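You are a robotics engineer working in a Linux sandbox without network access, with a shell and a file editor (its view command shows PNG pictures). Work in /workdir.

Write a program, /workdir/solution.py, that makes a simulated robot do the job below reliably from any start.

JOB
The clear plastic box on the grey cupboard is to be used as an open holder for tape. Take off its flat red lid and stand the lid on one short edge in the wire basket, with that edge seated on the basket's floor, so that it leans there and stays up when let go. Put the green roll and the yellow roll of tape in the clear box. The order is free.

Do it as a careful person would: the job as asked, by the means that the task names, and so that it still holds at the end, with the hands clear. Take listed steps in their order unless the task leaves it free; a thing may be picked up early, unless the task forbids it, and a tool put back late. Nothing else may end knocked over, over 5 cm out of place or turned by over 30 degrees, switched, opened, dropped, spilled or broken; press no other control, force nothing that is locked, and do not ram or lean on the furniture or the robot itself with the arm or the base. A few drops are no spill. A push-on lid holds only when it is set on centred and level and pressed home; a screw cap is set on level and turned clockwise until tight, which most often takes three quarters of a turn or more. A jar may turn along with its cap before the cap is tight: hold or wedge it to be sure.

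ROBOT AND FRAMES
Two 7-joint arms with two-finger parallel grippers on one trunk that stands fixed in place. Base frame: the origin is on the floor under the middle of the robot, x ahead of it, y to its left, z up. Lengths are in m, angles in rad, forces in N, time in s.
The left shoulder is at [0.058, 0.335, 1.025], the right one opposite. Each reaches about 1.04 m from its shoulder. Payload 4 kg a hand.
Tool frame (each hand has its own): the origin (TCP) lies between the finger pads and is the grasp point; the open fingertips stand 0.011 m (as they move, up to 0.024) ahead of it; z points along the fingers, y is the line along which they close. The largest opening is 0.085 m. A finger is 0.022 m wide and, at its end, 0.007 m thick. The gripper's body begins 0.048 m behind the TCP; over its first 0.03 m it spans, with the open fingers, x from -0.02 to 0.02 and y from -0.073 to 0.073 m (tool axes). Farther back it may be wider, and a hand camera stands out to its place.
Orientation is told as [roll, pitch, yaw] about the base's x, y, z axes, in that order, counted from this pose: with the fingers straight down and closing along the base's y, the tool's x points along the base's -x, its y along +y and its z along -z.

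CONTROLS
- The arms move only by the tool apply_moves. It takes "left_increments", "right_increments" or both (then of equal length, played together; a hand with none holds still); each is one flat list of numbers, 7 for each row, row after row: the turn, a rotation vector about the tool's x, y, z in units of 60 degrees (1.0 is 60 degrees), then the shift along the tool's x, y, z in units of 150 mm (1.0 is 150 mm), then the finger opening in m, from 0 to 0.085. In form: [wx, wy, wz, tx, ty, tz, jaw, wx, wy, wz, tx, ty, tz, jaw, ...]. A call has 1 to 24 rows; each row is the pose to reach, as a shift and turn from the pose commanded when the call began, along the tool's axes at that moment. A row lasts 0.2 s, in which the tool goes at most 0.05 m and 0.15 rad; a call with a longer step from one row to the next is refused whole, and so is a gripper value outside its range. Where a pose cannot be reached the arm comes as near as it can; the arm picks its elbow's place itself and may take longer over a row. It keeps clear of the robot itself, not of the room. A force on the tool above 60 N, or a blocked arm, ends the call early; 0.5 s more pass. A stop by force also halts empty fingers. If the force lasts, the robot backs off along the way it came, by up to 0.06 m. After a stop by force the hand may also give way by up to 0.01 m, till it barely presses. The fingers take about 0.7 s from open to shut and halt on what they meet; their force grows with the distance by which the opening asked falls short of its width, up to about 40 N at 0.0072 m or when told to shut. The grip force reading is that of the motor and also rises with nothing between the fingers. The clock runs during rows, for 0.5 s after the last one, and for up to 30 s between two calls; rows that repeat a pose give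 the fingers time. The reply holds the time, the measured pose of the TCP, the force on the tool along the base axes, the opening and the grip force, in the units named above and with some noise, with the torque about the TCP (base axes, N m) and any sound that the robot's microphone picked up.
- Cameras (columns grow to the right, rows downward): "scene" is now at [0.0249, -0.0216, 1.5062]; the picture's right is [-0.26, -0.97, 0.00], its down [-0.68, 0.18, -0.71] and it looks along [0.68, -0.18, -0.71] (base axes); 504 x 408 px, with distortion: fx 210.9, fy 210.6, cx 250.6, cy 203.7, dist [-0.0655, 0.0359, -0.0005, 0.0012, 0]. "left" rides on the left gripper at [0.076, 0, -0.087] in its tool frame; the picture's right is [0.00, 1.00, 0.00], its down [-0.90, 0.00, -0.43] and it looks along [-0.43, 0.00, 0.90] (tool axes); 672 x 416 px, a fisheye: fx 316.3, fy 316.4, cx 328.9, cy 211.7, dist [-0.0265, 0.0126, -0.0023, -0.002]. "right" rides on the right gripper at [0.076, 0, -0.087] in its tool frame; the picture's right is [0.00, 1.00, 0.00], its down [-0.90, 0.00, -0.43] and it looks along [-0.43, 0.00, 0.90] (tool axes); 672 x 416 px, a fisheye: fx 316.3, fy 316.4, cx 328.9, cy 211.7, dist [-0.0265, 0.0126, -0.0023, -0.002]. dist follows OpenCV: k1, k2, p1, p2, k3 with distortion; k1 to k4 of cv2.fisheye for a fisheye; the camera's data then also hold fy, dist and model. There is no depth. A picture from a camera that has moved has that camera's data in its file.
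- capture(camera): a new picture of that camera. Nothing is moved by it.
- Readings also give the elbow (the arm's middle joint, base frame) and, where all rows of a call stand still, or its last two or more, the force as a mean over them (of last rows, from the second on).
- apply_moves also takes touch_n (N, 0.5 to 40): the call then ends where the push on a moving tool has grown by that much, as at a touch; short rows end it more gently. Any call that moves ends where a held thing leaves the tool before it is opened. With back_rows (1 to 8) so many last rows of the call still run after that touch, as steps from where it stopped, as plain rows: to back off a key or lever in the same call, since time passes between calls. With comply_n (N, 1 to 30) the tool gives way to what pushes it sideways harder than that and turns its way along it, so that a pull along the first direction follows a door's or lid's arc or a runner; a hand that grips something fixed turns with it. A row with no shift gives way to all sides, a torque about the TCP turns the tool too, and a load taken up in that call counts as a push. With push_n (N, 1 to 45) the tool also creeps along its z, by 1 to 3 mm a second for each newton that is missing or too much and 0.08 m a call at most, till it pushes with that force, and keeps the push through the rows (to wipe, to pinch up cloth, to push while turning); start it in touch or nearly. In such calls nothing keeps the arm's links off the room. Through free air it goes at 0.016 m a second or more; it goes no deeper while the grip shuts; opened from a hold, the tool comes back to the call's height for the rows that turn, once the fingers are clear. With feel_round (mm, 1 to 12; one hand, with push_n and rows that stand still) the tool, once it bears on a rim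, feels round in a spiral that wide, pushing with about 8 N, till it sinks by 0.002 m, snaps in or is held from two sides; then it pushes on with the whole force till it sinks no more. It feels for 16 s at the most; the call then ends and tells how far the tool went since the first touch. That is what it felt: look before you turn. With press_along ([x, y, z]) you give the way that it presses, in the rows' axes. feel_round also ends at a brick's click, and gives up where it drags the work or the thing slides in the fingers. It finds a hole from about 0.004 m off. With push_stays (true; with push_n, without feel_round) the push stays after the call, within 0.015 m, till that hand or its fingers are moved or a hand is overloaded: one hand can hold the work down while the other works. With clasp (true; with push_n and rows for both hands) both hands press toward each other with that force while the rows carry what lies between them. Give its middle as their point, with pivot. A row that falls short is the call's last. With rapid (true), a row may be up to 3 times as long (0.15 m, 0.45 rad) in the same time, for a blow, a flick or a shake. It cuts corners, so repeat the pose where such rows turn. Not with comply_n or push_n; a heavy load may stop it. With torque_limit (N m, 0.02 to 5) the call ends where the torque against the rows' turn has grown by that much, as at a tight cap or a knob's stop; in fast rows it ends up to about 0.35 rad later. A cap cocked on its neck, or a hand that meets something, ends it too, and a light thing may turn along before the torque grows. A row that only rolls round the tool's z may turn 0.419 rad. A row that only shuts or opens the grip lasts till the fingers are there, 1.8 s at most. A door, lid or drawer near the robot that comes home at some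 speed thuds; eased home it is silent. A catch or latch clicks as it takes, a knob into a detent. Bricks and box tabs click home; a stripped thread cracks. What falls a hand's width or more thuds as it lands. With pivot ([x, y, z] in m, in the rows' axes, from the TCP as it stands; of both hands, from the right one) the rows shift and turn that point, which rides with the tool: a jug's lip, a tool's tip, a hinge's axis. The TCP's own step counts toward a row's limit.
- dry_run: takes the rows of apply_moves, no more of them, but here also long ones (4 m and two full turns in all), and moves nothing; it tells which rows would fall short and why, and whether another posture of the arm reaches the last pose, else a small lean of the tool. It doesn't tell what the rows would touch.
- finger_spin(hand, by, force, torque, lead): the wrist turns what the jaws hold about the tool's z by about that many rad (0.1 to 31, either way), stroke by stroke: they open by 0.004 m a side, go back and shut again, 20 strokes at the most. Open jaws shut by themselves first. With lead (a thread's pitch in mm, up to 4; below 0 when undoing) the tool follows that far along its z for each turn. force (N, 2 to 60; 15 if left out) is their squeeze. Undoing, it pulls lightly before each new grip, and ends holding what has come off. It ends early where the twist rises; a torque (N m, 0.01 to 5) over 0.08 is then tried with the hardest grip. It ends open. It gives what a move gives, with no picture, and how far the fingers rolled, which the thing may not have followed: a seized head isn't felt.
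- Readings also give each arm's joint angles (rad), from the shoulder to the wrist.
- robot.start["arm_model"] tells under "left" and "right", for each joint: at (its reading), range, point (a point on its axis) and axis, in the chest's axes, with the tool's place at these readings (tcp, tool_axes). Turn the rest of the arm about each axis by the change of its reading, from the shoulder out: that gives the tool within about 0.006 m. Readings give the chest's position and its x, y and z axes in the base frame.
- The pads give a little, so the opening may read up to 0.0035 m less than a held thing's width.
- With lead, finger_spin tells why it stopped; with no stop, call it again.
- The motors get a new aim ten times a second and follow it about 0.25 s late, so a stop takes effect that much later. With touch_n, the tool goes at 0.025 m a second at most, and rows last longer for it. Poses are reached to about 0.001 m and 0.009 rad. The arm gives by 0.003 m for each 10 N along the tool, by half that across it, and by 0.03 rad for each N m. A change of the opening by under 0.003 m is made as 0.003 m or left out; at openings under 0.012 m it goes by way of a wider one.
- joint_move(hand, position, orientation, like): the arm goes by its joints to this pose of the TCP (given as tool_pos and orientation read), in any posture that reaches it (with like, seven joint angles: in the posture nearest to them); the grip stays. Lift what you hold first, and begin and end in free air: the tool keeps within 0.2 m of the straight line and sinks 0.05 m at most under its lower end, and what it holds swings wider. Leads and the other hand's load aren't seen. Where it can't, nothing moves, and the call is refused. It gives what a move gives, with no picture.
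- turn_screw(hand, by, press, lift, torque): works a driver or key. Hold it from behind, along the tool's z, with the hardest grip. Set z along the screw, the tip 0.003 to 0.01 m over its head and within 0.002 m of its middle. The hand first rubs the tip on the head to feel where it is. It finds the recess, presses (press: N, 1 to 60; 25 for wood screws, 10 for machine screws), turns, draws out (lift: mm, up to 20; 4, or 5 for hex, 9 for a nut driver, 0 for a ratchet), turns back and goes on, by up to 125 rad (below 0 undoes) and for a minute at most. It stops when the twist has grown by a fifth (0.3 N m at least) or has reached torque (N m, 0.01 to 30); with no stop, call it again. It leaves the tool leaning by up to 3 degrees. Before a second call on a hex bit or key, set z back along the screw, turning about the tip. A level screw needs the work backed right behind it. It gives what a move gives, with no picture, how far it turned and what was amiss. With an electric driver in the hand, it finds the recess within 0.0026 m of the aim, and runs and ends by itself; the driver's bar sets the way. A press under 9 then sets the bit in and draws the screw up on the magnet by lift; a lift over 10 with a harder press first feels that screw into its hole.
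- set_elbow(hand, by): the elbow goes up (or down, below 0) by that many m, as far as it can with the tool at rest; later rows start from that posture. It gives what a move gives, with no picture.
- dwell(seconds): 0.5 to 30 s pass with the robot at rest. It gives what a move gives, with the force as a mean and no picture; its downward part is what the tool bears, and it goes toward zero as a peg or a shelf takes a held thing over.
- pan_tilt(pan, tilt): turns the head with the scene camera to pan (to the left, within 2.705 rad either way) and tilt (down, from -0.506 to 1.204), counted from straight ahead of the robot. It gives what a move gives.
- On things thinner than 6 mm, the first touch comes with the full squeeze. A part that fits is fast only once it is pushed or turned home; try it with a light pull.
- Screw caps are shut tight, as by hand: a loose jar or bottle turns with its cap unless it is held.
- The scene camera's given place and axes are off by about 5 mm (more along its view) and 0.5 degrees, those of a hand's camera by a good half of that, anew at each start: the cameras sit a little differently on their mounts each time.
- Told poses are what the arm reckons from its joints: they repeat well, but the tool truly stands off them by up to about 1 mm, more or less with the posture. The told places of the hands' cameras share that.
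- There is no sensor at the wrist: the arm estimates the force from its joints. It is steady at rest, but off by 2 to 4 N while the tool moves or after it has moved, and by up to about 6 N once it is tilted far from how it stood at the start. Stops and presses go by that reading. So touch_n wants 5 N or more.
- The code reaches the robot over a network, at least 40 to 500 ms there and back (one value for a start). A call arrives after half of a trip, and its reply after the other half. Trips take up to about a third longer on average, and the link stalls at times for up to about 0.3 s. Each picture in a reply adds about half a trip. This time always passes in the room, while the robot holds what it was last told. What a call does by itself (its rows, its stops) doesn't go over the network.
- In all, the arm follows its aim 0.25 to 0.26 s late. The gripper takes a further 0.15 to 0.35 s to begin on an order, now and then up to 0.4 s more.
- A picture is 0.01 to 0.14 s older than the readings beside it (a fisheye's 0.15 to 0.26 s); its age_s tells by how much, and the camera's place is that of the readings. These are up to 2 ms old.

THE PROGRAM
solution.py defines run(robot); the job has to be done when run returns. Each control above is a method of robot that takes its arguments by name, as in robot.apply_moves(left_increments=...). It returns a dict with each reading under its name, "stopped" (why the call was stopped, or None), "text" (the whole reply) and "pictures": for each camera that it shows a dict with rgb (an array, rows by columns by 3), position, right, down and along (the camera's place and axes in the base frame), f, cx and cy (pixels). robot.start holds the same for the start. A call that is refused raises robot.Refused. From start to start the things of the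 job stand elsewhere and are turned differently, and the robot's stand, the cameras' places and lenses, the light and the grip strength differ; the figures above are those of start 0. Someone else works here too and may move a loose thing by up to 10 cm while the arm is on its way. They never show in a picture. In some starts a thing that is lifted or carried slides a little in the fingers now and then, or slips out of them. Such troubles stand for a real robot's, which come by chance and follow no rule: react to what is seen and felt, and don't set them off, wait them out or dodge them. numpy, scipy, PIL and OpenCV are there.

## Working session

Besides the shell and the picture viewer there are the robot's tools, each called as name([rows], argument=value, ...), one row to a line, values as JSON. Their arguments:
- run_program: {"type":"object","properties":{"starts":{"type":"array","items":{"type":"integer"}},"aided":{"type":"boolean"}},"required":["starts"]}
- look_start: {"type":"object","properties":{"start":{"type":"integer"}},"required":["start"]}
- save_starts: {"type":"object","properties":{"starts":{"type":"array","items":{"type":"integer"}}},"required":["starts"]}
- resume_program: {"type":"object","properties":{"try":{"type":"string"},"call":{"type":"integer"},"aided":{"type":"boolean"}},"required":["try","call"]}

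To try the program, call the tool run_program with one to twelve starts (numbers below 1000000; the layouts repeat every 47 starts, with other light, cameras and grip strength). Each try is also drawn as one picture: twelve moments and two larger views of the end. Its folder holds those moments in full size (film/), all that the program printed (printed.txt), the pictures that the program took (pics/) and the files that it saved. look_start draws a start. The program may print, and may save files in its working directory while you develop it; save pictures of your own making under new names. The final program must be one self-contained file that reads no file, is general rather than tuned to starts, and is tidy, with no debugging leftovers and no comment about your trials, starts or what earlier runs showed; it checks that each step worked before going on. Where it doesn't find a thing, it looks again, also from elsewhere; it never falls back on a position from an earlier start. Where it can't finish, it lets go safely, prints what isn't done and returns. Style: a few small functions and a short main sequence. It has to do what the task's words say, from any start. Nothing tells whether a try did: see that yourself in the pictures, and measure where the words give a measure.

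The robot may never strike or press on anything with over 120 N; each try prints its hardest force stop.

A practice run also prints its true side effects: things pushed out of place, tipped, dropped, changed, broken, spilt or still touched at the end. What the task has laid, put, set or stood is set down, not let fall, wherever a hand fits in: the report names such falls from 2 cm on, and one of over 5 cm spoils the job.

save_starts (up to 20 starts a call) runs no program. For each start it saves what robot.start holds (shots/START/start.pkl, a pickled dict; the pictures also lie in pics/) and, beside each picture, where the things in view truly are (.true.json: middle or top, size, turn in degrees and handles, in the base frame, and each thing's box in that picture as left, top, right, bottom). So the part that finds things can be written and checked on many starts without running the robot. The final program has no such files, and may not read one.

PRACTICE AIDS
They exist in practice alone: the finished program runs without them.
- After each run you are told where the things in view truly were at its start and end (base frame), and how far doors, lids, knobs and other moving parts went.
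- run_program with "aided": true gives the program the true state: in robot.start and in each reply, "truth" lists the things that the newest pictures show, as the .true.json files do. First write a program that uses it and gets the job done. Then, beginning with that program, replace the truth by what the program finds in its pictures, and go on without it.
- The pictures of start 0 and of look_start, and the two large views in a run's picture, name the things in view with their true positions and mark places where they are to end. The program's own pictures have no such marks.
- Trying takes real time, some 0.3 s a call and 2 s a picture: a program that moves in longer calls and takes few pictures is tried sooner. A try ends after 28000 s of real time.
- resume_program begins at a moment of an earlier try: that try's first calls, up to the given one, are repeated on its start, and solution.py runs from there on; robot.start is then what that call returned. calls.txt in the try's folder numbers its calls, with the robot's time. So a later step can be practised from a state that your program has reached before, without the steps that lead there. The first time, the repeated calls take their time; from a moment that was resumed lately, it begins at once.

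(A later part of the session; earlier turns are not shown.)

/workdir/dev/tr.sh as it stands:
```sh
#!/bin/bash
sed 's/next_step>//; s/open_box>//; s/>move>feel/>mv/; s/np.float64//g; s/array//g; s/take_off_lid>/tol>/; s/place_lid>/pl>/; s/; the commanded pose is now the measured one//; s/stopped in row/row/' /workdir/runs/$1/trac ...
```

run_program(starts=[2048,2051,2060,2039,2025,2030], aided=true)

```text
start 2048: the program ran to its end; ended at 795 s after 359 calls; force stops 0; side effects: none; picture: runs/074_start2048/film.png
truly, at the start (base frame, m): store box middle [0.789, 0.114, 0.83], turned 51.0 degrees; lid middle [0.789, 0.114, 0.859], turned 51.0 degrees; wire basket middle [0.701, 0.223, 0.83], turned 119.0 degrees; insulating tape middle [0.77, 0.393, 0.809], turned -53.0 degrees; insulating tape middle [0.686, -0.07, 0.809], turned 34.0 degrees; buffed ring middle [0.79, 0.3, 0.801], turned 61.0 degrees
truly, at the end (base frame, m): store box middle [0.788, 0.114, 0.83], turned 51.0 degrees; lid middle [0.724, 0.205, 0.901], turned 31.0 degrees; wire basket middle [0.703, 0.226, 0.83], turned 118.0 degrees; insulating tape middle [0.81, 0.143, 0.813], turned -11.0 degrees; insulating tape middle [0.765, 0.083, 0.813], turned -48.0 degrees; buffed ring middle [0.76, 0.281, 0.801], turned 161.0 degrees; buffed ring middle [0.79, 0.3, 0.801], turned 61.0 degrees; buffed ring middle [0.801, 0.335, 0.801], turned -39.0 degrees; cleaner timer dial middle [0.91, 0.414, 0.862], turned to 0.0 degrees (shut 0.0, open 150.0); cleaner lid middle [1.007, 0.388, 0.926], turned to -0.0 degrees (shut 0.0, open 105.0); ultrasonic cleaner middle [1.0, 0.393, 0.861], turned -129.0 degrees; cleaner start key middle [0.963, 0.464, 0.856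], slid to -0.0 (shut 0.0, open 0.002)
truly, parts that move: cleaner timer dial turns from 0 (shut) to 150 (open) degrees: 0 at the start, 0 to 0 on the way, 0 at the end; cleaner lid turns from 0 (shut) to 105 (open) degrees: -0 at the start, -0 to -0 on the way, -0 at the end; cleaner start key slides from 0 (shut) to 2 (open) mm: -0 at the start, -0 to -0 on the way, -0 at the end; top drawer slides from 0 (shut) to 315 (open) mm: 0 at the start, 0 to 0 on the way, 0 at the end; right low cupboard door turns from 0 (shut) to 108 (open) degrees: 0 at the start, 0 to 0 on the way, 0 at the end; left low cupboard door turns from 0 (shut) to 108 (open) degrees: 0 at the start, 0 to 0 on the way, 0 at the end
Trouble: the right hand did not get there: stopped in row 1 (right hand): the held thing left the tool; the commanded pose is now the measured one
Trouble: forced give-up
The job is done.

start 2051: the program ran to its end; ended at 670 s after 336 calls; force stops 0; side effects: none; picture: runs/074_start2051/film.png
truly, at the start (base frame, m): store box middle [0.831, -0.104, 0.83], turned 40.0 degrees; lid middle [0.831, -0.104, 0.859], turned 40.0 degrees; wire basket middle [0.926, 0.017, 0.83], turned -140.0 degrees; insulating tape middle [0.65, -0.04, 0.809], turned -151.0 degrees; insulating tape middle [0.59, -0.174, 0.809], turned 155.0 degrees
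truly, at the end (base frame, m): store box middle [0.808, -0.122, 0.83], turned 40.0 degrees; lid middle [0.899, 0.008, 0.901], turned 124.0 degrees; wire basket middle [0.926, 0.018, 0.83], turned -140.0 degrees; insulating tape middle [0.837, -0.097, 0.813], turned 162.0 degrees; insulating tape middle [0.78, -0.144, 0.813], turned 74.0 degrees; buffed ring middle [0.836, 0.065, 0.801], turned 150.0 degrees; buffed ring middle [0.869, 0.078, 0.801], turned 50.0 degrees; buffed ring middle [0.888, 0.11, 0.801], turned -50.0 degrees; cleaner timer dial middle [1.01, 0.166, 0.862], turned to 0.0 degrees (shut 0.0, open 150.0); cleaner lid middle [1.099, 0.121, 0.926], turned to -0.0 degrees (shut 0.0, open 105.0); ultrasonic cleaner middle [1.094, 0.127, 0.861], turned -140.0 degrees; cleaner start key middle [1.072, 0.204, 0.856], slid to -0.0 (shut 0.0, open 0.002)
truly, parts that move: cleaner timer dial turns from 0 (shut) to 150 (open) degrees: 0 at the start, 0 to 0 on the way, 0 at the end; cleaner lid turns from 0 (shut) to 105 (open) degrees: -0 at the start, -0 to -0 on the way, -0 at the end; cleaner start key slides from 0 (shut) to 2 (open) mm: -0 at the start, -0 to -0 on the way, -0 at the end; right low cupboard door turns from 0 (shut) to 108 (open) degrees: 0 at the start, 0 to 0 on the way, 0 at the end; top drawer slides from 0 (shut) to 315 (open) mm: 0 at the start, 0 to 0 on the way, 0 at the end
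Trouble: forced give-up
Trouble: the right hand did not get there: stopped in row 8 (right hand): the held thing left the tool; the commanded pose is now the measured one
The job is done.

start 2060: the program ran to its end; ended at 1042 s after 449 calls; force stops 0; side effects: none; picture: runs/074_start2060/film.png
truly, at the start (base frame, m): store box middle [0.598, -0.575, 0.83], turned 4.0 degrees; lid middle [0.598, -0.575, 0.859], turned 4.0 degrees; wire basket middle [0.73, -0.716, 0.83], turned 12.0 degrees; insulating tape middle [0.612, -0.417, 0.809], turned -11.0 degrees; insulating tape middle [0.349, -0.678, 0.809], turned 2.0 degrees; buffed ring middle [0.701, -0.44, 0.801], turned 114.0 degrees
truly, at the end (base frame, m): store box middle [0.6, -0.572, 0.83], turned 8.0 degrees; lid middle [0.759, -0.72, 0.901], turned 95.0 degrees; wire basket middle [0.73, -0.717, 0.83], turned 12.0 degrees; insulating tape middle [0.638, -0.565, 0.813], turned -6.0 degrees; insulating tape middle [0.564, -0.578, 0.813], turned -143.0 degrees; buffed ring middle [0.701, -0.44, 0.801], turned 114.0 degrees; buffed ring middle [0.735, -0.449, 0.801], turned 14.0 degrees; buffed ring middle [0.768, -0.434, 0.801], turned -86.0 degrees; cleaner timer dial middle [0.901, -0.459, 0.862], turned to 0.0 degrees (shut 0.0, open 150.0); cleaner lid middle [0.947, -0.548, 0.926], turned to -0.0 degrees (shut 0.0, open 105.0); ultrasonic cleaner middle [0.947, -0.539, 0.861], turned -176.0 degrees; cleaner start key middle [0.973, -0.464, 0.856], slid to -0.0 (shut 0.0, open 0.002)
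truly, parts that move: cleaner timer dial turns from 0 (shut) to 150 (open) degrees: 0 at the start, 0 to 0 on the way, 0 at the end; cleaner lid turns from 0 (shut) to 105 (open) degrees: -0 at the start, -0 to -0 on the way, -0 at the end; right low cupboard door turns from 0 (shut) to 108 (open) degrees: 0 at the start, 0 to 0 on the way, 0 at the end; cleaner start key slides from 0 (shut) to 2 (open) mm: -0 at the start, -0 to -0 on the way, -0 at the end
Trouble: forced give-up
Trouble: the right hand did not get there: stopped in row 11 (right hand): the held thing left the tool; the commanded pose is now the measured one
The job is done.

start 2039: the program ran to its end; ended at 1139 s after 580 calls; force stops 0; side effects: none; picture: runs/074_start2039/film.png
truly, at the start (base frame, m): store box middle [0.813, 0.024, 0.83], turned 50.0 degrees; lid middle [0.813, 0.024, 0.859], turned 50.0 degrees; wire basket middle [0.93, -0.053, 0.83], turned -146.0 degrees; insulating tape middle [0.559, 0.006, 0.809], turned -45.0 degrees; insulating tape middle [0.78, -0.156, 0.809], turned -16.0 degrees
truly, at the end (base frame, m): store box middle [0.786, 0.0, 0.83], turned 50.0 degrees; lid middle [0.905, -0.058, 0.9], turned 109.0 degrees; wire basket middle [0.931, -0.051, 0.83], turned -145.0 degrees; insulating tape middle [0.81, 0.028, 0.813], turned -94.0 degrees; insulating tape middle [0.764, -0.026, 0.813], turned -97.0 degrees; buffed ring middle [0.789, 0.192, 0.801], turned 160.0 degrees; buffed ring middle [0.819, 0.209, 0.801], turned 60.0 degrees; buffed ring middle [0.832, 0.244, 0.801], turned -40.0 degrees; cleaner timer dial middle [0.943, 0.32, 0.862], turned to 0.0 degrees (shut 0.0, open 150.0); cleaner lid middle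 [1.039, 0.291, 0.926], turned to -0.0 degrees (shut 0.0, open 105.0); cleaner start key middle [0.998, 0.368, 0.856], slid to -0.0 (shut 0.0, open 0.002); ultrasonic cleaner middle [1.032, 0.297, 0.861], turned -130.0 degrees
truly, parts that move: cleaner timer dial turns from 0 (shut) to 150 (open) degrees: 0 at the start, 0 to 0 on the way, 0 at the end; cleaner lid turns from 0 (shut) to 105 (open) degrees: -0 at the start, -0 to -0 on the way, -0 at the end; cleaner start key slides from 0 (shut) to 2 (open) mm: -0 at the start, -0 to -0 on the way, -0 at the end; top drawer slides from 0 (shut) to 315 (open) mm: 0 at the start, 0 to 0 on the way, 0 at the end; right low cupboard door turns from 0 (shut) to 108 (open) degrees: 0 at the start, 0 to 0 on the way, 0 at the end
Trouble: the lid is not seen in the hand
Trouble: the lid is not seen in the hand
Trouble: the lid is not seen in the hand
Trouble: the lid is not seen in the hand
Trouble: the lid is not seen in the hand
Trouble: the lid is not seen in the hand
Trouble: the lid is not seen in the hand
Trouble: the lid does not stay up
Trouble: forced give-up
Trouble: the fingers missed the yellow roll
The job is done.

start 2025: the program ran to its end; ended at 565 s after 307 calls; force stops 0; side effects: none; picture: runs/074_start2025/film.png
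truly, at the start (base frame, m): store box middle [0.835, 0.049, 0.83], turned 48.0 degrees; lid middle [0.835, 0.049, 0.859], turned 48.0 degrees; wire basket middle [0.91, 0.183, 0.83], turned -132.0 degrees; insulating tape middle [0.756, 0.138, 0.809], turned 37.0 degrees; insulating tape middle [0.624, 0.089, 0.809], turned -94.0 degrees
truly, at the end (base frame, m): store box middle [0.81, 0.027, 0.83], turned 48.0 degrees; lid middle [0.936, 0.196, 0.901], turned 132.0 degrees; wire basket middle [0.911, 0.182, 0.83], turned -131.0 degrees; insulating tape middle [0.837, 0.055, 0.813], turned 26.0 degrees; insulating tape middle [0.783, -0.002, 0.813], turned -145.0 degrees; buffed ring middle [0.815, 0.218, 0.801], turned 158.0 degrees; buffed ring middle [0.846, 0.235, 0.801], turned 58.0 degrees; buffed ring middle [0.859, 0.269, 0.801], turned -42.0 degrees; cleaner timer dial middle [0.972, 0.342, 0.862], turned to 0.0 degrees (shut 0.0, open 150.0); cleaner lid middle [1.067, 0.311, 0.926], turned to -0.0 degrees (shut 0.0, open 105.0); ultrasonic cleaner middle [1.061, 0.317, 0.861], turned -132.0 degrees
truly, parts that move: cleaner lid turns from 0 (shut) to 105 (open) degrees: -0 at the start, -0 to -0 on the way, -0 at the end; cleaner timer dial turns from 0 (shut) to 150 (open) degrees: 0 at the start, 0 to 0 on the way, 0 at the end; right low cupboard door turns from 0 (shut) to 108 (open) degrees: 0 at the start, 0 to 0 on the way, 0 at the end; top drawer slides from 0 (shut) to 315 (open) mm: 0 at the start, 0 to 0 on the way, 0 at the end; cleaner start key slides from 0 (shut) to 2 (open) mm: -0 at the start, -0 to -0 on the way, -0 at the end
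Trouble: forced give-up
The job is done.

start 2030: the program ran to its end; ended at 589 s after 299 calls; force stops 0; side effects: none; picture: runs/074_start2030/film.png
truly, at the start (base frame, m): store box middle [0.756, 0.041, 0.83], turned 50.0 degrees; lid middle [0.756, 0.041, 0.859], turned 50.0 degrees; wire basket middle [0.828, 0.177, 0.83], turned -130.0 degrees; insulating tape middle [0.868, 0.01, 0.809], turned -45.0 degrees; insulating tape middle [0.443, -0.041, 0.809], turned 170.0 degrees; buffed ring middle [0.732, 0.209, 0.801], turned 160.0 degrees
truly, at the end (base frame, m): store box middle [0.757, 0.042, 0.83], turned 50.0 degrees; lid middle [0.855, 0.192, 0.901], turned -42.0 degrees; wire basket middle [0.829, 0.175, 0.83], turned -130.0 degrees; insulating tape middle [0.782, 0.067, 0.813], turned -52.0 degrees; insulating tape middle [0.735, 0.012, 0.813], turned 130.0 degrees; buffed ring middle [0.732, 0.209, 0.801], turned 160.0 degrees; buffed ring middle [0.762, 0.227, 0.801], turned 60.0 degrees; buffed ring middle [0.775, 0.262, 0.801], turned -40.0 degrees; cleaner timer dial middle [0.885, 0.338, 0.862], turned to 0.0 degrees (shut 0.0, open 150.0); cleaner lid middle [0.981, 0.31, 0.926], turned to -0.0 degrees (shut 0.0, open 105.0); cleaner start key middle [0.94, 0.386, 0.856], slid to -0.0 (shut 0.0, open 0.002); ultrasonic cleaner middle [0.975, 0.315, 0.861], turned -130.0 degrees
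truly, parts that move: cleaner timer dial turns from 0 (shut) to 150 (open) degrees: 0 at the start, 0 to 0 on the way, 0 at the end; cleaner lid turns from 0 (shut) to 105 (open) degrees: -0 at the start, -0 to -0 on the way, -0 at the end; cleaner start key slides from 0 (shut) to 2 (open) mm: -0 at the start, -0 to -0 on the way, -0 at the end; right low cupboard door turns from 0 (shut) to 108 (open) degrees: 0 at the start, 0 to 0 on the way, 0 at the end; top drawer slides from 0 (shut) to 315 (open) mm: 0 at the start, 0 to 0 on the way, 0 at the end
Trouble: forced give-up
The job is done.
```

```bash
cd /workdir && dev/tr.sh 074_start2039 170 | grep -n "not seen in the hand" | head; n=$(dev/tr.sh 074_start2039 170 | grep -n "not seen in the hand" | head -1 | cut -d: -f1); dev/tr.sh 074_start2039 170 | sed -n "$((n-45)),$((n+22))p"
```

```text
195:# TROUBLE the lid is not seen in the hand
212:# TROUBLE the lid is not seen in the hand
230:# TROUBLE the lid is not seen in the hand
247:# TROUBLE the lid is not seen in the hand
264:# TROUBLE the lid is not seen in the hand
281:# TROUBLE the lid is not seen in the hand
298:# TROUBLE the lid is not seen in the hand
110 t219.5 pl>hand_over>hand_over>travel>mv left p[0.7116,0.1862,1.1097] F[-3.0,3.9,3.4] w0.0848 g0.0
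112 tNone pl>hand_over>hand_over>both_pictures>picture left PIC14
114 tNone pl>hand_over>hand_over>both_pictures>picture right PIC15
# fit follow 0.969 (([0.7106, 0.0636, 0.9499]), (34.2), ([-0.01,  0.02,  1.  ]))
# gauge [ 1.5  2.6  0.3  1.1  0.7 -0.3]
115 t224.2 pl>hand_over>hand_over>grip left p[0.7116,0.1862,1.1096] F[-3.0,3.9,3.5] w0.0449 g0.0
116 t228.9 pl>hand_over>hand_over>mv left p[0.7315,0.1319,0.9417] F[-4.4,3.9,2.2] w0.0449 g0.0
117 t230.6 pl>hand_over>hand_over>grip left p[0.732,0.1319,0.941] F[-4.3,4.4,2.4] w0.0168 g33.6
118 t232.2 pl>hand_over>hand_over>grip right p[0.6766,-0.0087,0.9415] F[-1.4,-7.6,-3.3] w0.0452 g0.1
119 t235.5 pl>hand_over>hand_over>feel right p[0.666,-0.0682,0.9418] F[-1.1,-4.3,-4.4] w0.0452 g0.2
120 t237.3 pl>hand_over>hand_over>grip right p[0.6661,-0.0681,0.9418] F[-1.3,-4.3,-4.4] w0.0852 g0.0
121 t239.4 pl>hand_over>hand_over>feel right p[0.6657,-0.0681,1.1089] F[-2.4,-5.2,-5.0] w0.0852 g0.1
122 t242.4 pl>rest>swing right p[0.4732,-0.0952,1.1026] F[1.0,-4.9,-1.3] w0.0852 g0.0
123 t245.4 pl>rest>swing right p[0.3762,-0.2894,1.1629] F[-0.8,-1.1,-1.9] w0.0852 g0.1
124 t246.3 pl>sight_basket>sight_basket>carry>mv left p[0.7321,0.1317,0.9417] F[-4.2,3.5,1.5] w0.0164 g33.7
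125 tNone pl>sight_basket>sight_basket>carry>can_go left every row is in reach
126 t249.5 pl>sight_basket>sight_basket>carry>mv left p[0.8556,-0.0206,1.0464] F[-5.9,4.0,2.5] w0.0164 g33.3
     = lid [0.898, -0.056, 1.0] y111.0 t82 [0.907, 1.092]
# VIEW [25. 25.  0.] 2.515 0.06
127 t253.1 pl>sight_basket>sight_basket>look_at>travel>swing right p[0.5363,-0.3555,1.021] F[-0.4,-0.5,1.5] w0.0852 g0.0
128 t256.2 pl>sight_basket>sight_basket>look_at>travel>swing right p[0.6851,-0.2839,0.9879] F[-1.8,-0.6,-2.0] w0.0852 g0.0
129 t259.4 pl>sight_basket>sight_basket>look_at>travel>swing right p[0.7581,-0.1882,1.0923] F[-0.7,-0.8,-3.8] w0.0852 g0.0
130 t261.3 pl>sight_basket>sight_basket>look_at>travel>mv right p[0.7579,-0.1876,0.9501] F[-2.5,-1.7,-3.6] w0.0852 g0.1
132 tNone pl>sight_basket>sight_basket>picture right PIC16
134 tNone pl>sight_basket>sight_basket>picture left PIC17
# fit follow 0.943 (([ 0.8939, -0.0622,  1.0003]), (112.6), ([ 0.97, -0.19,  0.13]))
# gauge [-0.4 -0.9 -0.9  0.2 -0.3  0. ]
# fit sight_basket 2.068 (([ 0.9303, -0.0495,  0.8   ]), (36.5), ([0., 0., 1.]))
135 t268.6 pl>rest>rise>feel right p[0.7575,-0.1878,1.0925] F[-3.4,-1.0,-2.8] w0.0852 g0.1
136 t271.8 pl>rest>swing right p[0.6855,-0.2817,0.9869] F[-0.8,-0.9,-1.5] w0.0852 g0.0
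137 t274.9 pl>rest>swing right p[0.5376,-0.3531,1.0222] F[-1.8,-0.1,-1.7] w0.0852 g0.0
138 t278.1 pl>rest>swing right p[0.3766,-0.2893,1.1634] F[-2.1,-1.0,-2.0] w0.0852 g0.0
# handover [-0.28  0.1   0.15] [-0.705  -0.0543 -0.7071] [-0.705  -0.0543  0.7071]
139 t279.1 pl>hand_over>hand_over>carry>mv left p[0.8556,-0.02,1.0461] F[-5.7,5.1,1.0] w0.0164 g33.9
140 tNone pl>hand_over>hand_over>carry>can_go left every row is in reach
141 t282.3 pl>hand_over>hand_over>carry>mv left p[0.5966,-0.0721,0.984] F[-3.2,3.4,2.7] w0.0164 g33.9
     = lid [0.558, -0.116, 0.941] y-2.0 t45 [0.871, 1.01]
142 t285.7 pl>hand_over>hand_over>travel>swing right p[0.7164,-0.2188,1.2676] F[-3.0,-0.2,-3.0] w0.0852 g0.0
143 t289.0 pl>hand_over>hand_over>travel>swing right p[0.7906,-0.1241,1.2041] F[-1.3,-1.2,-1.4] w0.0852 g0.0
144 joint_move pl>hand_over>hand_over>travel>swing REFUSED it found no way there; nothing moved
145 t292.2 pl>hand_over>hand_over>travel>swing>mv right p[0.5179,-0.2272,1.1502] F[1.4,-4.6,-2.3] w0.0852 g0.0
146 t293.1 pl>hand_over>hand_over>travel>mv right p[0.517,-0.2272,1.1502] F[1.0,-5.0,-2.4] w0.0852 g0.2
148 tNone pl>hand_over>hand_over>both_pictures>picture left PIC18
150 tNone pl>hand_over>hand_over>both_pictures>picture right PIC19
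# fit follow 0.441 (([ 0.558 , -0.0989,  0.9533]), (150.7), ([-0.64, -0.19,  0.75]))
# TROUBLE the lid is not seen in the hand
151 t299.9 pl>let_go>rest>swing right p[0.6556,-0.2374,1.0896] F[-1.0,-0.7,-2.8] w0.0852 g0.1
152 t303.4 pl>let_go>rest>swing right p[0.5708,-0.3886,1.1265] F[-0.9,0.6,-1.9] w0.0852 g0.1
153 t307.0 pl>let_go>rest>swing right p[0.3759,-0.2889,1.1631] F[0.5,-2.0,-0.5] w0.0852 g0.1
154 t308.1 pl>let_go>grip right p[0.3761,-0.2891,1.1629] F[0.7,-2.0,-0.4] w0.0852 g0.1
# handover [-0.28  0.1   0.15] [-0.705  -0.0543 -0.7071] [-0.705  -0.0543  0.7071]
155 t309.1 pl>hand_over>hand_over>carry>mv left p[0.5967,-0.0721,0.9843] F[-3.9,1.8,2.8] w0.0164 g33.3
156 tNone pl>hand_over>hand_over>carry>can_go left every row is in reach
157 t310.3 pl>hand_over>hand_over>carry>mv left p[0.5967,-0.0721,0.9843] F[-3.9,1.9,2.8] w0.0164 g33.9
158 t313.6 pl>hand_over>hand_over>travel>swing right p[0.7168,-0.2172,1.2666] F[-1.7,-0.6,0.0] w0.0852 g0.0
159 t317.0 pl>hand_over>hand_over>travel>swing right p[0.7902,-0.1213,1.2012] F[-2.5,-1.8,-3.6] w0.0852 g0.0
160 joint_move pl>hand_over>hand_over>travel>swing REFUSED it found no way there; nothing moved
161 t320.4 pl>hand_over>hand_over>travel>swing>mv right p[0.5172,-0.2277,1.1504] F[-1.3,-5.3,-2.1] w0.0852 g0.1
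162 t321.3 pl>hand_over>hand_over>travel>mv right p[0.5176,-0.2277,1.1501] F[-1.6,-5.5,-2.1] w0.0852 g0.1
164 tNone pl>hand_over>hand_over>both_pictures>picture left PIC20
166 tNone pl>hand_over>hand_over>both_pictures>picture right PIC21
# fit follow 0.46 (([ 0.5555, -0.1037,  0.9511]), (158.5), ([-0.65, -0.13,  0.75]))
# TROUBLE the lid is not seen in the hand
167 t328.0 pl>let_go>rest>swing right p[0.656,-0.2377,1.091] F[-1.8,-0.7,-2.8] w0.0852 g0.1
168 t331.5 pl>let_go>rest>swing right p[0.5711,-0.3881,1.1272] F[-2.1,0.2,-0.7] w0.0852 g0.1
169 t335.1 pl>let_go>rest>swing right p[0.3765,-0.2893,1.1637] F[0.5,-1.2,-3.0] w0.0852 g0.0
     = lid [0.556, -0.113, 0.938] y-8.0 t46 [0.866, 1.01]
170 t336.2 pl>let_go>grip right p[0.3767,-0.2895,1.1634] F[0.4,-1.1,-2.9] w0.0852 g0.1
```

```bash
cd /workdir && cat src/b_vision.py
```

```text
# ---------------------------------------------------------------- pictures

def rounded(half_x, half_y, radius, z):
    angle = np.radians(np.concatenate([np.linspace(a + 0.01, a + 89.99, 8) for a in (0, 90, 180, 270)]))
    ring = np.column_stack([np.cos(angle), np.sin(angle)])
    return np.column_stack([np.sign(ring) * [half_x - radius, half_y - radius] + radius * ring, np.full(32, z)])


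# The lid's frame: origin in the middle of its top face, x along its length, z out of that face.
LID = [np.vstack([rounded(0.085 - bevel, 0.049 - bevel, 0.03 - bevel, z)
                  for bevel, z in ((0.0044, 0), (0.0013, -0.0013), (0, -0.0047), (0, -0.017))])]
LID += [np.array(list(product((end * 0.083, end * 0.085), (-0.0245, 0.0245), (-0.006, -0.0265)))) for end in (-1, 1)]
LID_ON_BOX = shift(z=0.068)
ROLL = [np.vstack([rounded(0.031, 0.031, 0.031, 0), rounded(0.031, 0.031, 0.031, 0.019)])]
CLEANER = ((0.27, -0.085, 0), (0.63, 0.105, 0.15))  # corners of the space that it takes, in the cupboard's frame
COLOURS = {"red": (lambda r, g, b: r - np.maximum(g, b) - np.maximum(g - b, 0), 0.1),
           "green": (lambda r, g, b: g - np.maximum(r, b), 0.11),
           "yellow": (lambda r, g, b: np.minimum(r, g) - b, 0.17)}


class Picture:
    """A picture with its camera (x to the right, y down, z along the view) and balls around what blocks its view."""

    def __init__(self, data, screens=NO_BALLS):
        self.screens = screens
        rgb = cv2.GaussianBlur(np.asarray(data["rgb"], np.float32), (0, 0), 0.6)
        cast = np.median(rgb[np.ptp(rgb, axis=2) < 0.3 * rgb.max(axis=2) - 8], axis=0)
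        self.rgb = rgb * (cast.mean() / cast)
        self.grey = np.log(self.rgb.mean(axis=2) + 10)
        self.pose = pose(data["position"], np.column_stack([data["right"], data["down"], data["along"]]))
        self.focal, self.centre = np.array([data["f"], data["fy"]]), np.array([data["cx"], data["cy"]])
        self.dist, self.fisheye = np.array(data["dist"], float), data["model"] == "fisheye"

    def bend(self, angle):
        """Distance from the picture's centre, in focal lengths, of a ray at that angle to the view."""
        if self.fisheye:
            return angle * np.polyval([*self.dist[::-1], 1], angle ** 2)
        radius = np.tan(np.minimum(angle, 1.2))
        return radius * np.polyval([*self.dist[[4, 1, 0]], 1], radius ** 2)

    def pixels(self, points):
        local = apply(inv(self.pose), points)
        radius = norm(local[..., :2], axis=-1, keepdims=True) + 1e-9
        angle = np.minimum(np.arctan2(radius, local[..., 2:]), 1.5)
        return local[..., :2] / radius * self.bend(angle) * self.focal + self.centre

    def rays(self, pixels):
        offset = (np.asarray(pixels, float) - self.centre) / self.focal
        radius, table = norm(offset, axis=-1, keepdims=True) + 1e-9, np.linspace(0, 1.3, 400)
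        angle = np.interp(radius, self.bend(table), table)
        return np.concatenate([offset / radius * np.sin(angle), np.cos(angle)], axis=-1) @ self.pose[:3, :3].T

    def on_level(self, pixels, z):
        rays, eye = self.rays(pixels), self.pose[:3, 3]
        return eye + rays * (z - eye[2]) / np.minimum(rays[..., 2:], -1e-3)

    def sample(self, image, points):
        pixels = self.pixels(points)
        return map_coordinates(image, [pixels[..., 1], pixels[..., 0]], order=1, mode="nearest")

    def mask(self, colour):
        measure, level = COLOURS[colour]
        return measure(*self.rgb.transpose(2, 0, 1)) > level * (self.rgb.sum(axis=2) + 30)

    def outlines(self, colour):
        """The outer borders, in pixels, of the patches of that colour, taken where it is half as strong."""
        mask, strength = self.mask(colour).astype(np.float32), COLOURS[colour][0](*self.rgb.transpose(2, 0, 1))
        window = np.ones((7, 7))
        excess = strength - (cv2.dilate(strength, window) + cv2.erode(strength, window)) / 2
        excess += 300 * (cv2.erode(mask, window[2:, 2:]) + cv2.dilate(mask, window[2:, 2:]) - 1)
        patches = (cv2.resize(excess, None, fx=3, fy=3) > 0).astype(np.uint8)
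        borders = cv2.findContours(patches, cv2.RETR_EXTERNAL, cv2.CHAIN_APPROX_NONE)[0]
        return [convex((border[::4, 0] - 1) / 3) for border in borders if cv2.contourArea(border) > 300]

    def uncovered(self, pixels):
        """The pixels that are neither at the picture's edge nor at something that blocks the view."""
        to, rays = self.screens[:, :3] - self.pose[:3, 3], self.rays(pixels)
        covered = (norm(np.cross(rays[:, None], to), axis=2) < self.screens[:, 3] + 0.005) & (rays @ to.T > 0.05)
        return pixels[~covered.any(axis=1) & inside(((0, 0), self.grey.shape[::-1]), pixels, -3)]


def area(outline):
    return ConvexHull(outline).volume


def convex(outline):
    """An outline without the notches that glare or things in front of it cut."""
    sides = ConvexHull(outline).equations
    return outline[(outline @ sides[:, :2].T + sides[:, 2]).max(axis=1) > -2.5]


def pad_edges():
    """Points on the edges of the open finger pads (tool frame), and a small step to the brighter side of each."""
    edges = [((10.2, 44, -23), (10.2, 44, 8), (0, 0.5, 0)), ((-11.4, 42.6, -22), (-11.4, 42.6, 7), (-1, 0, 0)),
             ((-8, 42.6, 11.3), (8, 42.6, 11.3), (0, 0, 1)), ((10.2, 45, -25.8), (10.2, 49, -25.8), (0, 0, 0.6)),
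             ((10.2, 49.4, -23), (10.2, 49.4, -3), (0, -0.5, 0))]
    lines = [(np.linspace(a, b, 8) * side, np.tile(step, (8, 1)) * side)
             for a, b, step in edges for side in ([1, 1, 1], [1, -1, 1])]
    return [np.vstack(part) / 1000 for part in zip(*lines)]


def mount_error(picture, tool):
    """How a hand's camera truly sits, from where it shows the open fingers: a correction in its own axes."""
    points, steps = pad_edges()
    sides = apply(inv(picture.pose) @ tool, np.array([points + steps, points - steps]))
    spread = np.array([0.002, 0.002, 0.004, 0.002, 0.002, 0.005])

    def cost(errors, grey):
        seen = np.array([apply(picture.pose @ inv(nudge(error * spread)), sides) for error in errors])
        bright, dark = picture.sample(grey, seen).transpose(1, 0, 2)
        return 0.1 * (np.array(errors) ** 2).sum(axis=1) - np.tanh(3 * (bright - dark)).sum(axis=1)

    shifts = np.array([[*place, 0, 0, 0] for place in product(np.arange(-3.6, 3.7, 0.45), repeat=3)])
    best = shifts[cost(shifts, gaussian_filter(picture.grey, 1.2)).argmin()]
    best = minimize(lambda error: cost([error], picture.grey)[0], best, method="Nelder-Mead",
                    options={"initial_simplex": best + 0.3 * np.eye(7, 6)}).x
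    return nudge(best * spread)


def fit_outline(views, parts, guess, spread):
    """Moves a body of convex parts onto its outlines in (picture, pixels) views.

    spread tells how far each of its six coordinates may be off. Returns the pose and the share of the outline
    that fits it.
    """
    planes = []
    for picture, pixels in views:
        eye, to = picture.pose[:3, 3], guess[:3, 3] - picture.pose[:3, 3]
        facing = inv(pose(eye) @ aim(heading(to), -np.degrees(np.arcsin(to[2] / norm(to)))))
        rays = picture.rays(picture.uncovered(pixels)) @ facing[:3, :3].T
        if len(rays) > 0.3 * len(pixels):
            planes.append((facing, rays[:, :2] / np.maximum(rays[:, 2:], 0.05), 1 / picture.focal[0] + 3e-4 / norm(to)))
    if not planes:
        return guess, 0

    def gaps(step):
        found = []
        for facing, border, blur in planes:
            corners = [apply(facing @ guess @ nudge(step * spread), part) for part in parts]
            hulls = [ConvexHull(c[:, :2] / np.maximum(c[:, 2:], 0.01)).equations for c in corners]
            found.append(np.min([(border @ h[:, :2].T + h[:, 2]).max(axis=1) for h in hulls], axis=0) / blur + 0.3)
        return np.concatenate(found)

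    step = np.zeros(6)
    for scale in (15, 4, 1.2):
        step = least_squares(lambda s: np.r_[scale * np.arctan(gaps(s) / scale), 2 * s], step, max_nfev=25,
                             x_scale="jac", ftol=1e-4).x
    return guess @ nudge(step * spread), np.mean(np.abs(gaps(step)) < 1.2)


def grid(frame, xs, ys):
    return apply(frame, np.stack([*np.meshgrid(xs, ys), np.zeros((len(ys), len(xs)))], axis=-1))


def greyish(picture):
    """Where the picture is neither coloured nor black."""
    coloured = np.ptp(picture.rgb, axis=2) > 0.35 * picture.rgb.max(axis=2) + 5
    black = uniform_filter(picture.grey, 3) < np.median(picture.grey) - 0.9
    return cv2.dilate((coloured | black).astype(np.uint8), np.ones((5, 5))) == 0


def fit_rim(pictures, guess):
    """Finds the open box within 12 cm of a guess by its faintly brighter rim. Returns its pose and the match."""
    steps, edges = np.arange(-220, 221) / 1000, 0
    points = grid(guess @ shift(z=0.06), steps, steps)
    for picture in pictures:
        slope = np.array(np.gradient(gaussian_filter(picture.sample(picture.grey, points), 1)))
        slope *= picture.sample(1.0 * greyish(picture), points) / np.hypot(norm(slope, axis=0), 0.006)
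        edges -= (np.gradient(slope[0], axis=0) + np.gradient(slope[1], axis=1)) / len(pictures)

    def match(yaw):
        rim = apply(turn("z", yaw), rounded(81, 45, 27, 0))[:, :2] + 100
        shape = cv2.fillConvexPoly(np.zeros((201, 201)), np.round(16 * rim).astype(int), 1 / 460, shift=4)
        score = cv2.filter2D(edges, -1, shape)[100:-100, 100:-100]
        row, column = np.unravel_index(score.argmax(), score.shape)
        return score.max(), yaw, steps[100 + column], steps[100 + row]

    score, yaw, x, y = max(map(match, np.arange(-40, 41)))
    return guess @ shift(x, y) @ turn("z", yaw), score


def fine_pattern(picture):
    """1 where the picture shows fine grey detail, such as wires."""
    detail, grey = gaussian_filter(np.abs(picture.grey - gaussian_filter(picture.grey, 1.5)), 1.0), greyish(picture)
    return 1.0 * (grey & (detail > 0.004 + 1.8 * np.median(detail[grey])))


def basket_guess(picture, room):
    """The place on the cupboard that looks most like wire mesh."""
    points = grid(room @ shift(z=0.02), np.arange(-0.34, 0.42, 0.002), np.arange(-0.21, 0.24, 0.002))
    mesh = picture.sample(fine_pattern(picture), points) * ~inside(CLEANER, apply(inv(room), points), 0.02)
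    mesh = gaussian_filter(uniform_filter(mesh, 35, mode="constant"), 5)
    return points[np.unravel_index(mesh.argmax(), mesh.shape)]


def fit_basket(picture, place, trust=0.0):
    """Finds the basket within 3 cm of a place by its rim, handle and mesh. Returns its pose and the match.

    Its wires look much alike; trust adds to the match of poses right at that place.
    """
    steps, pattern = np.arange(-100, 101) / 1000, fine_pattern(picture)
    bonus = trust * np.exp(-(np.hypot(*np.meshgrid(steps, steps)) / 0.006) ** 2)

    def at(image, dx=0, dy=0):
        return image[70 + dy:131 + dy, 70 + dx:131 + dx]

    def wires(image, axis, length):
        ridge = image - (np.roll(image, 3, axis) + np.roll(image, -3, axis)) / 2
        return uniform_filter1d(np.clip(ridge, -0.15, 0.15), length, 1 - axis)

    def match(yaw):
        floor, rim, bar = (grid(flat(place, yaw) @ shift(z=z), steps, steps) for z in (0.006, 0.031, 0.0585))
        grey, mesh = picture.sample(picture.grey, rim), picture.sample(pattern, rim) * picture.sample(pattern, floor)
        sides, ends, handle = wires(grey, 0, 115), wires(grey, 1, 67), wires(picture.sample(picture.grey, bar), 1, 57)
        score = 1.5 * (at(sides, dy=35) + at(sides, dy=-35)) + at(ends, 59) + at(ends, -59) + at(handle)
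        score += at(3 * uniform_filter(np.abs(ends), (5, 117)) + 1.5 * uniform_filter(mesh, (73, 121)) + bonus)
        row, column = np.unravel_index(score.argmax(), score.shape)
        return score.max(), yaw, steps[70 + column], steps[70 + row]

    rough = max(map(match, np.arange(0, 180, 3)))[1]
    score, yaw, x, y = max(map(match, rough + np.arange(-3, 3.1, 0.5)))
    return flat(place, yaw) @ shift(x, y), score
```

```bash
cd /workdir && ls runs/074_start2039/pics | head -60 | tr '\n' ' '; cat src/e_look.py | sed -n 1,75p; dev/tr.sh 074_start2039 170 | sed -n 298,330p
```

```text
000_left.json 000_left.png 000_right.json 000_right.png 000_scene.json 000_scene.png 011_left.json 011_left.png 013_right.json 013_right.png 027_right.json 027_right.png 056_left.json 056_left.png 058_right.json 058_right.png 066_left.json 066_left.png 068_right.json 068_right.png 081_left.json 081_left.png 083_right.json 083_right.png 101_left.json 101_left.png 103_right.json 103_right.png 116_left.json 116_left.png 119_right.json 119_right.png 141_left.json 141_left.png 143_right.json 143_right.png 164_right.json 164_right.png 166_left.json 166_left.png 182_left.json 182_left.png 184_right.json 184_right.png 200_left.json 200_left.png 202_right.json 202_right.png 217_left.json 217_left.png 219_right.json 219_right.png 235_left.json 235_left.png 237_right.json 237_right.png 252_left.json 252_left.png 254_right.json 254_right.png # ---------------------------------------------------------------- finding things

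# How far a thing's place (m) and turn (rad) may be off a guess.
LEVEL = np.array([0.02, 0.02, 1e-5, 1e-5, 1e-5, 0.2])
IN_HAND = np.array([0.01, 0.01, 0.001, 0.02, 0.02, 0.2])
LOOSE = np.array([0.01, 0.01, 0.01, 0.2, 0.2, 0.2])
ANYHOW = np.array([0.03, 0.03, 0.03, 0.6, 0.6, 0.6])
SPINS = np.array([turn("z", yaw) for yaw in range(0, 360, 10)])
TUMBLES = np.array([turn("zyx", *angles)
                    for angles in product(range(0, 180, 10), range(-80, 81, 20), range(0, 360, 20))])
FROM_ABOVE = np.array([1, 1, 0, 1])
CUPBOARD = ((-0.34, -0.2, -0.01), (0.63, 0.22, 0.3))  # where on its top the middle of a thing can be
# The places on the cupboard that the left and the right hand look at, first and when something is not found.
SIGHTS = (((0.07, 0.08, 0), (-0.24, 0.08, 0)),
          ((0.18, 0.16, 0), (-0.12, -0.06, 0)),
          ((0.04, -0.05, 0), (-0.3, 0.16, 0)))


def look_at(arms, scene, hand, target, distance, liking=None):
    """Brings a hand's camera to the best liked viewpoint, by default a steep one, at which the arms do not cross."""
    bearing, other = heading(target - SHOULDER[hand]), arms.balls(OTHER[hand]) * FROM_ABOVE
    views = np.array(list(product(range(-95, 96, 5), range(25, 76, 10), (0, 0.05, 0.1, 0.2, 0.3, 0.45))))
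    tools = np.array([pose(target) @ aim(bearing + yaw, pitch, 90) @ shift(z=-distance - more) @ inv(CAMERA)
                      for yaw, pitch, more in views])
    rating = [liking(tool @ CAMERA) for tool in tools] if liking else -np.abs(views - [0, 65, 0]) @ [0.004, 0.02, 0]
    free = reaches(hand, tools) & (clearance(tools, hand_balls(OPEN), scene) > 0.04)
    gaps = np.zeros(len(tools))
    for i in np.flatnonzero(free):
        postures = inverse(hand, np.array([tools[i], lifted(hand, tools[i], OVER_ALL)]))
        gaps[i] = min(0.06, apart(arm_balls(hand, postures) * FROM_ABOVE, other))
    for i in [i for i in np.argsort(4 * views[:, 2] - rating - 15 * gaps) if gaps[i] > 0.02][:46:15]:
        note("VIEW", views[i], rating[i], gaps[i])  #D
        with suppress(Failed):
            return arms.travel(hand, scene, tools[i])
    raise Failed("there is no free viewpoint")


def best_fit(fits, least):
    """Of (pose, match) pairs, the pose that matches best, or None if none matches well enough."""
    found, match = max(fits, key=lambda fit: fit[1], default=(None, 0))
    note("fit", traceback.extract_stack()[-2].name, float(match), found is not None and (found[:3, 3], round(heading(found[:, 0]), 1), found[2, :3].round(2)))  #D
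    return found if match > least else None


def spot(pictures, colour, parts, rests, spread, allowed, least=0.6):
    """The pose of a thing of that colour that lies about as in one of the rests, at an allowed place; or None."""
    corners, fits = np.vstack(parts), []
    for picture in pictures:
        for outline, rest in product(picture.outlines(colour), rests):
            ground = picture.on_level(outline, TOP + apply(rest, corners)[:, 2].mean())
            middle, sides, yaw = cv2.minAreaRect(ground[:, :2].astype(np.float32))
            if 0.6 < max(sides) / np.ptp(corners[:, 0]) < 2 and allowed(np.r_[middle, TOP]):
                guess = flat(middle, yaw + 90 * (sides[1] > sides[0])) @ rest
                fits.append(fit_outline([(picture, outline)], parts, guess, spread))
    return best_fit(fits, least)


def follow(pictures, colour, parts, guess, spread):
    """The pose of a thing of that colour near a guess, or None."""
    views, size = [], np.ptp(np.vstack(parts))
    for picture in pictures:
        to = guess[:3, 3] - picture.pose[:3, 3]
        close = [outline for outline in picture.outlines(colour)
                 if np.median(norm(np.cross(picture.rays(outline), to), axis=1)) < 0.8 * size]
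        views += [(picture, outline) for outline in sorted(close, key=area)[-1:]]
    return best_fit([fit_outline(views, parts, guess, spread)], 0.5)


def box_under(lid):
    """The pose of the box that a lid sits on, with its y toward the robot."""
    return flat(lid[:3, 3], heading(lid[:, 0]) + 180 * (lid[:2, 1] @ lid[:2, 3] > 0))


def find_room(arms):
    """The cupboard's frame, which the closed box marks: from the first pictures or else from a sweep of the head."""
# TROUBLE the lid is not seen in the hand
247 t467.9 pl>let_go>rest>swing right p[0.6564,-0.2374,1.0901] F[-2.7,-0.4,-2.5] w0.0852 g0.1
248 t471.4 pl>let_go>rest>swing right p[0.5708,-0.388,1.1266] F[0.1,1.8,-1.8] w0.0852 g0.0
249 t474.9 pl>let_go>rest>swing right p[0.3762,-0.2893,1.1634] F[0.3,-1.6,-1.0] w0.0852 g0.0
250 t476.0 pl>let_go>grip right p[0.3764,-0.2894,1.1632] F[0.2,-1.7,-1.1] w0.0852 g0.0
# TROUBLE the lid does not stay up 
251 t477.4 free_hands>set_down>carry>mv left p[0.5968,-0.0729,0.9849] F[-3.7,1.6,0.3] w0.0164 g33.9
252 tNone free_hands>set_down>carry>can_go left every row is in reach
253 t479.9 free_hands>set_down>carry>mv left p[0.625,-0.0331,0.9983] F[-0.2,0.6,1.1] w0.0164 g33.8
     = lid [0.568, -0.06, 0.957] y-5.0 t47 [0.905, 1.009]
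254 t484.5 free_hands>set_down>feel left p[0.6247,-0.0332,0.899] F[-2.2,1.9,0.3] w0.0164 g33.9
     = lid [0.569, -0.06, 0.858] y-5.0 t47 [0.806, 0.91]
255 t486.7 free_hands>set_down>feel left p[0.6244,-0.0326,0.8753] F[-1.4,2.1,0.2] w0.0172 g34.2 STOP row 8 (left hand): the force on the tool changed by as much as was as
     = lid [0.564, -0.061, 0.842] y-6.0 t43 [0.8, 0.884]
256 t488.4 free_hands>set_down>grip left p[0.6245,-0.033,0.8754] F[-0.4,1.6,1.2] w0.04 g0.0
     = lid [0.566, -0.058, 0.837] y-6.0 t38 [0.8, 0.873]
257 t490.1 free_hands>set_down>grip left p[0.6245,-0.033,0.8754] F[-0.3,1.5,1.3] w0.0601 g0.0
     = lid [0.567, -0.056, 0.832] y-6.0 t31 [0.8, 0.865]
258 t491.5 free_hands>set_down>grip left p[0.6245,-0.033,0.8755] F[-0.2,1.6,1.4] w0.0848 g0.0
     = lid [0.567, -0.049, 0.821] y-8.0 t7 [0.807, 0.836]
259 t494.8 free_hands>let_go>draw_back>feel left p[0.6325,0.0091,0.919] F[-1.0,1.5,0.9] w0.0848 g0.0
260 t496.9 free_hands>let_go>rest>rise>feel left p[0.6321,0.0095,1.0715] F[-2.8,1.2,1.4] w0.0848 g0.2
261 t500.6 free_hands>let_go>rest>swing left p[0.8264,0.154,1.3921] F[-7.1,4.5,2.8] w0.0848 g0.1
262 t504.5 free_hands>let_go>rest>swing left p[0.7072,0.4904,1.3731] F[-3.3,2.2,0.8] w0.0848 g0.1
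263 t508.2 free_hands>let_go>rest>swing left p[0.3707,0.4011,1.1632] F[-1.5,1.7,-0.7] w0.0848 g0.0
264 t509.3 free_hands>let_go>grip left p[0.3709,0.4013,1.163] F[-1.4,1.7,-0.5] w0.0848 g0.0
265 t510.3 free_hands>let_go>grip right p[0.3764,-0.2894,1.1633] F[-1.0,-1.2,-1.6] w0.0852 g0.0
# VIEW [ 0. 65.  0.] 0.0 0.06
266 t513.4 survey>look_at>travel>swing right p[0.4548,-0.2257,1.0853] F[-1.2,-1.3,-0.7] w0.0852 g0.0
267 t516.2 survey>look_at>travel>swing right p[0.465,-0.1592,1.0443] F[-3.4,-0.2,-2.2] w0.0852 g0.0
268 t517.1 survey>look_at>travel>mv right p[0.4649,-0.1589,1.03] F[-2.7,-0.8,-2.8] w0.0852 g0.0
# VIEW [ 0. 65.  0.] 0.0 0.06
269 t520.2 survey>look_at>travel>swing left p[0.5627,0.42,1.1235] F[-2.0,1.8,0.6] w0.0848 g0.0
```

```bash
cd /workdir && python -c "
from PIL import Image
a=[Image.open(f'runs/074_start2039/pics/{n}.png') for n in ('182_left','184_right')]
m=Image.new('RGB',(1344,416)); m.paste(a[0],(0,0)); m.paste(a[1],(672,0)); m.save('m.png')"; cat dev/wrap.py | head -80
```

```text
# ======== dev wrapper
import traceback, pickle, time
np.set_printoptions(suppress=True,linewidth=250,precision=4)
_LOG=open('trace.txt','w'); _PICS=[]; TEST={}
def note(*a): print('#',*[round(float(x),3) if isinstance(x,float) else x for x in a],file=_LOG,flush=True)
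def in_basket(tag,basket,lid):
    if lid is None: return note(tag,None)
    L=inv(basket)@lid@inv(UPRIGHT); x=np.r_[L[:3,3]*1e3,Rotation.from_matrix(L[:3,:3]).as_euler('ZXY',degrees=True)]
    if x[0]<0: x=x*[-1,-1,1,1,1,1]+[0,0,0,180,0,0]
    x[3]=(x[3]+180)%360-180
    if x[3]>-90: x=x*[1,-1,1,-1,1,-1]+[0,0,0,-180,0,0]
    note('INBASKET',tag,x.round(1))
def note_scene(scene,missing):
    r=inv(scene['room']); note('SCENE',' '.join(f"{k}{((r@v)[:3,3]*1e3).round().astype(int).tolist()}y{heading((r@v)[:,0]):.0f}z{v[2,2]:.2f}" for k,v in scene.items() if k!='room'),'missing',missing or '')
class _Proxy:
    def __init__(s,r): s.r=r; s.start=r.start; s.Refused=r.Refused; s.n=0; s.last={}
    def __getattr__(s,name):
        def f(**k):
            s.n+=1; st=traceback.extract_stack(); where='>'.join(x.name for x in st[:-1] if x.filename==st[-1].filename and x.name not in('run','call','<listcomp>','<genexpr>'))
            try: r=getattr(s.r,name)(**k)
            except s.r.Refused as e: print(s.n,name,where,'REFUSED',e,file=_LOG,flush=True); raise
            h=k.get('hand') or k.get('camera') or ('left' if 'left_increments' in k else 'right' if 'right_increments' in k else None)
            o=f"{s.n} t{r.get('t')} {where} {h}"
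            if name=='dry_run': o+=' '+r['text']
            elif name=='capture': _PICS.append((s.n,h,r['pictures'][h],r.get('truth'))); o+=f' PIC{len(_PICS)}'
            elif h: o+=f" p{r[h+'_tool_pos']} F{r[h+'_wrist_force']} w{r[h+'_grip_width']} g{r[h+'_gripper_force']} q{np.round(r[h+'_joint angles'],1).tolist()}".replace(', ',',')
            if 'like' in k and np.abs(np.array(k['like'])-r[h+'_joint angles']).max()>0.5: o+=f" UNLIKE{np.round(k['like'],1).tolist()}"
            if r.get('stopped'): o+=' STOP '+str(r['stopped'])[:160]
            x={a:b for a,b in r.items() if a not in s.start and a not in('truth','taken') and 'mean force' not in a and 'joints allow' not in a and name!='dry_run'}
            if x: o+=' X'+str(x)[:200]
            if name!='dwell' or x: print(o,file=_LOG,flush=True)
            for t in r.get('truth') or []:
                if t['name'] in('lid','store box','wire basket','insulating tape'):
                    v=f"{t['centre']} y{t['yaw']} t{t['tilt']} {t['foot_top_z']}"; L=s.last.setdefault(t['name'],[])
                    w=np.r_[np.array(t['centre'])*1e3,t['yaw']*('tape' not in t['name']),t['tilt']]
                    if all(np.abs(w-o).max()>1.5 for o in L[-3 if 'tape' in t['name'] else -1:]) or (name=='capture' and t['name'] in TEST.get('always',())): print('     =',t['name'],v,file=_LOG,flush=True); L.append(w)
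            if r.get('truth'): TEST['truth']={t['name']:t for t in r['truth']}
            return {a:b for a,b in r.items() if a!='truth'}
        return f
_run=run
def run(robot):
    try: _setup(robot); _run(_Proxy(robot))
    except Exception as e:
        traceback.print_exc(file=_LOG); _LOG.flush(); print('EXC',repr(e)[:200])
    finally: pickle.dump(_PICS,open('pics.pkl','wb')); note('cpu',time.process_time())
def _setup(robot): pickle.dump(dict(robot.start),open('start.pkl','wb'))
def resumed(robot,**jaw):
    a=Arms.__new__(Arms); a.robot=robot; a.readings=robot.start; a.jaw={h:jaw.get(h,OPEN) for h in HANDS}; a.mount={}; a.call('dwell',seconds=1.5); a.ordered={h:a.tool(h) for h in HANDS}; return a
def brief(arms):
    t=TEST['truth']; return ' | '.join(f"{t[k]['centre']} t{t[k]['tilt']} {t[k]['foot_top_z']}" for k in('lid','store box'))+f" FL{arms.readings['left_wrist_force']} FR{arms.readings['right_wrist_force']} w{arms.width('left')}"
```

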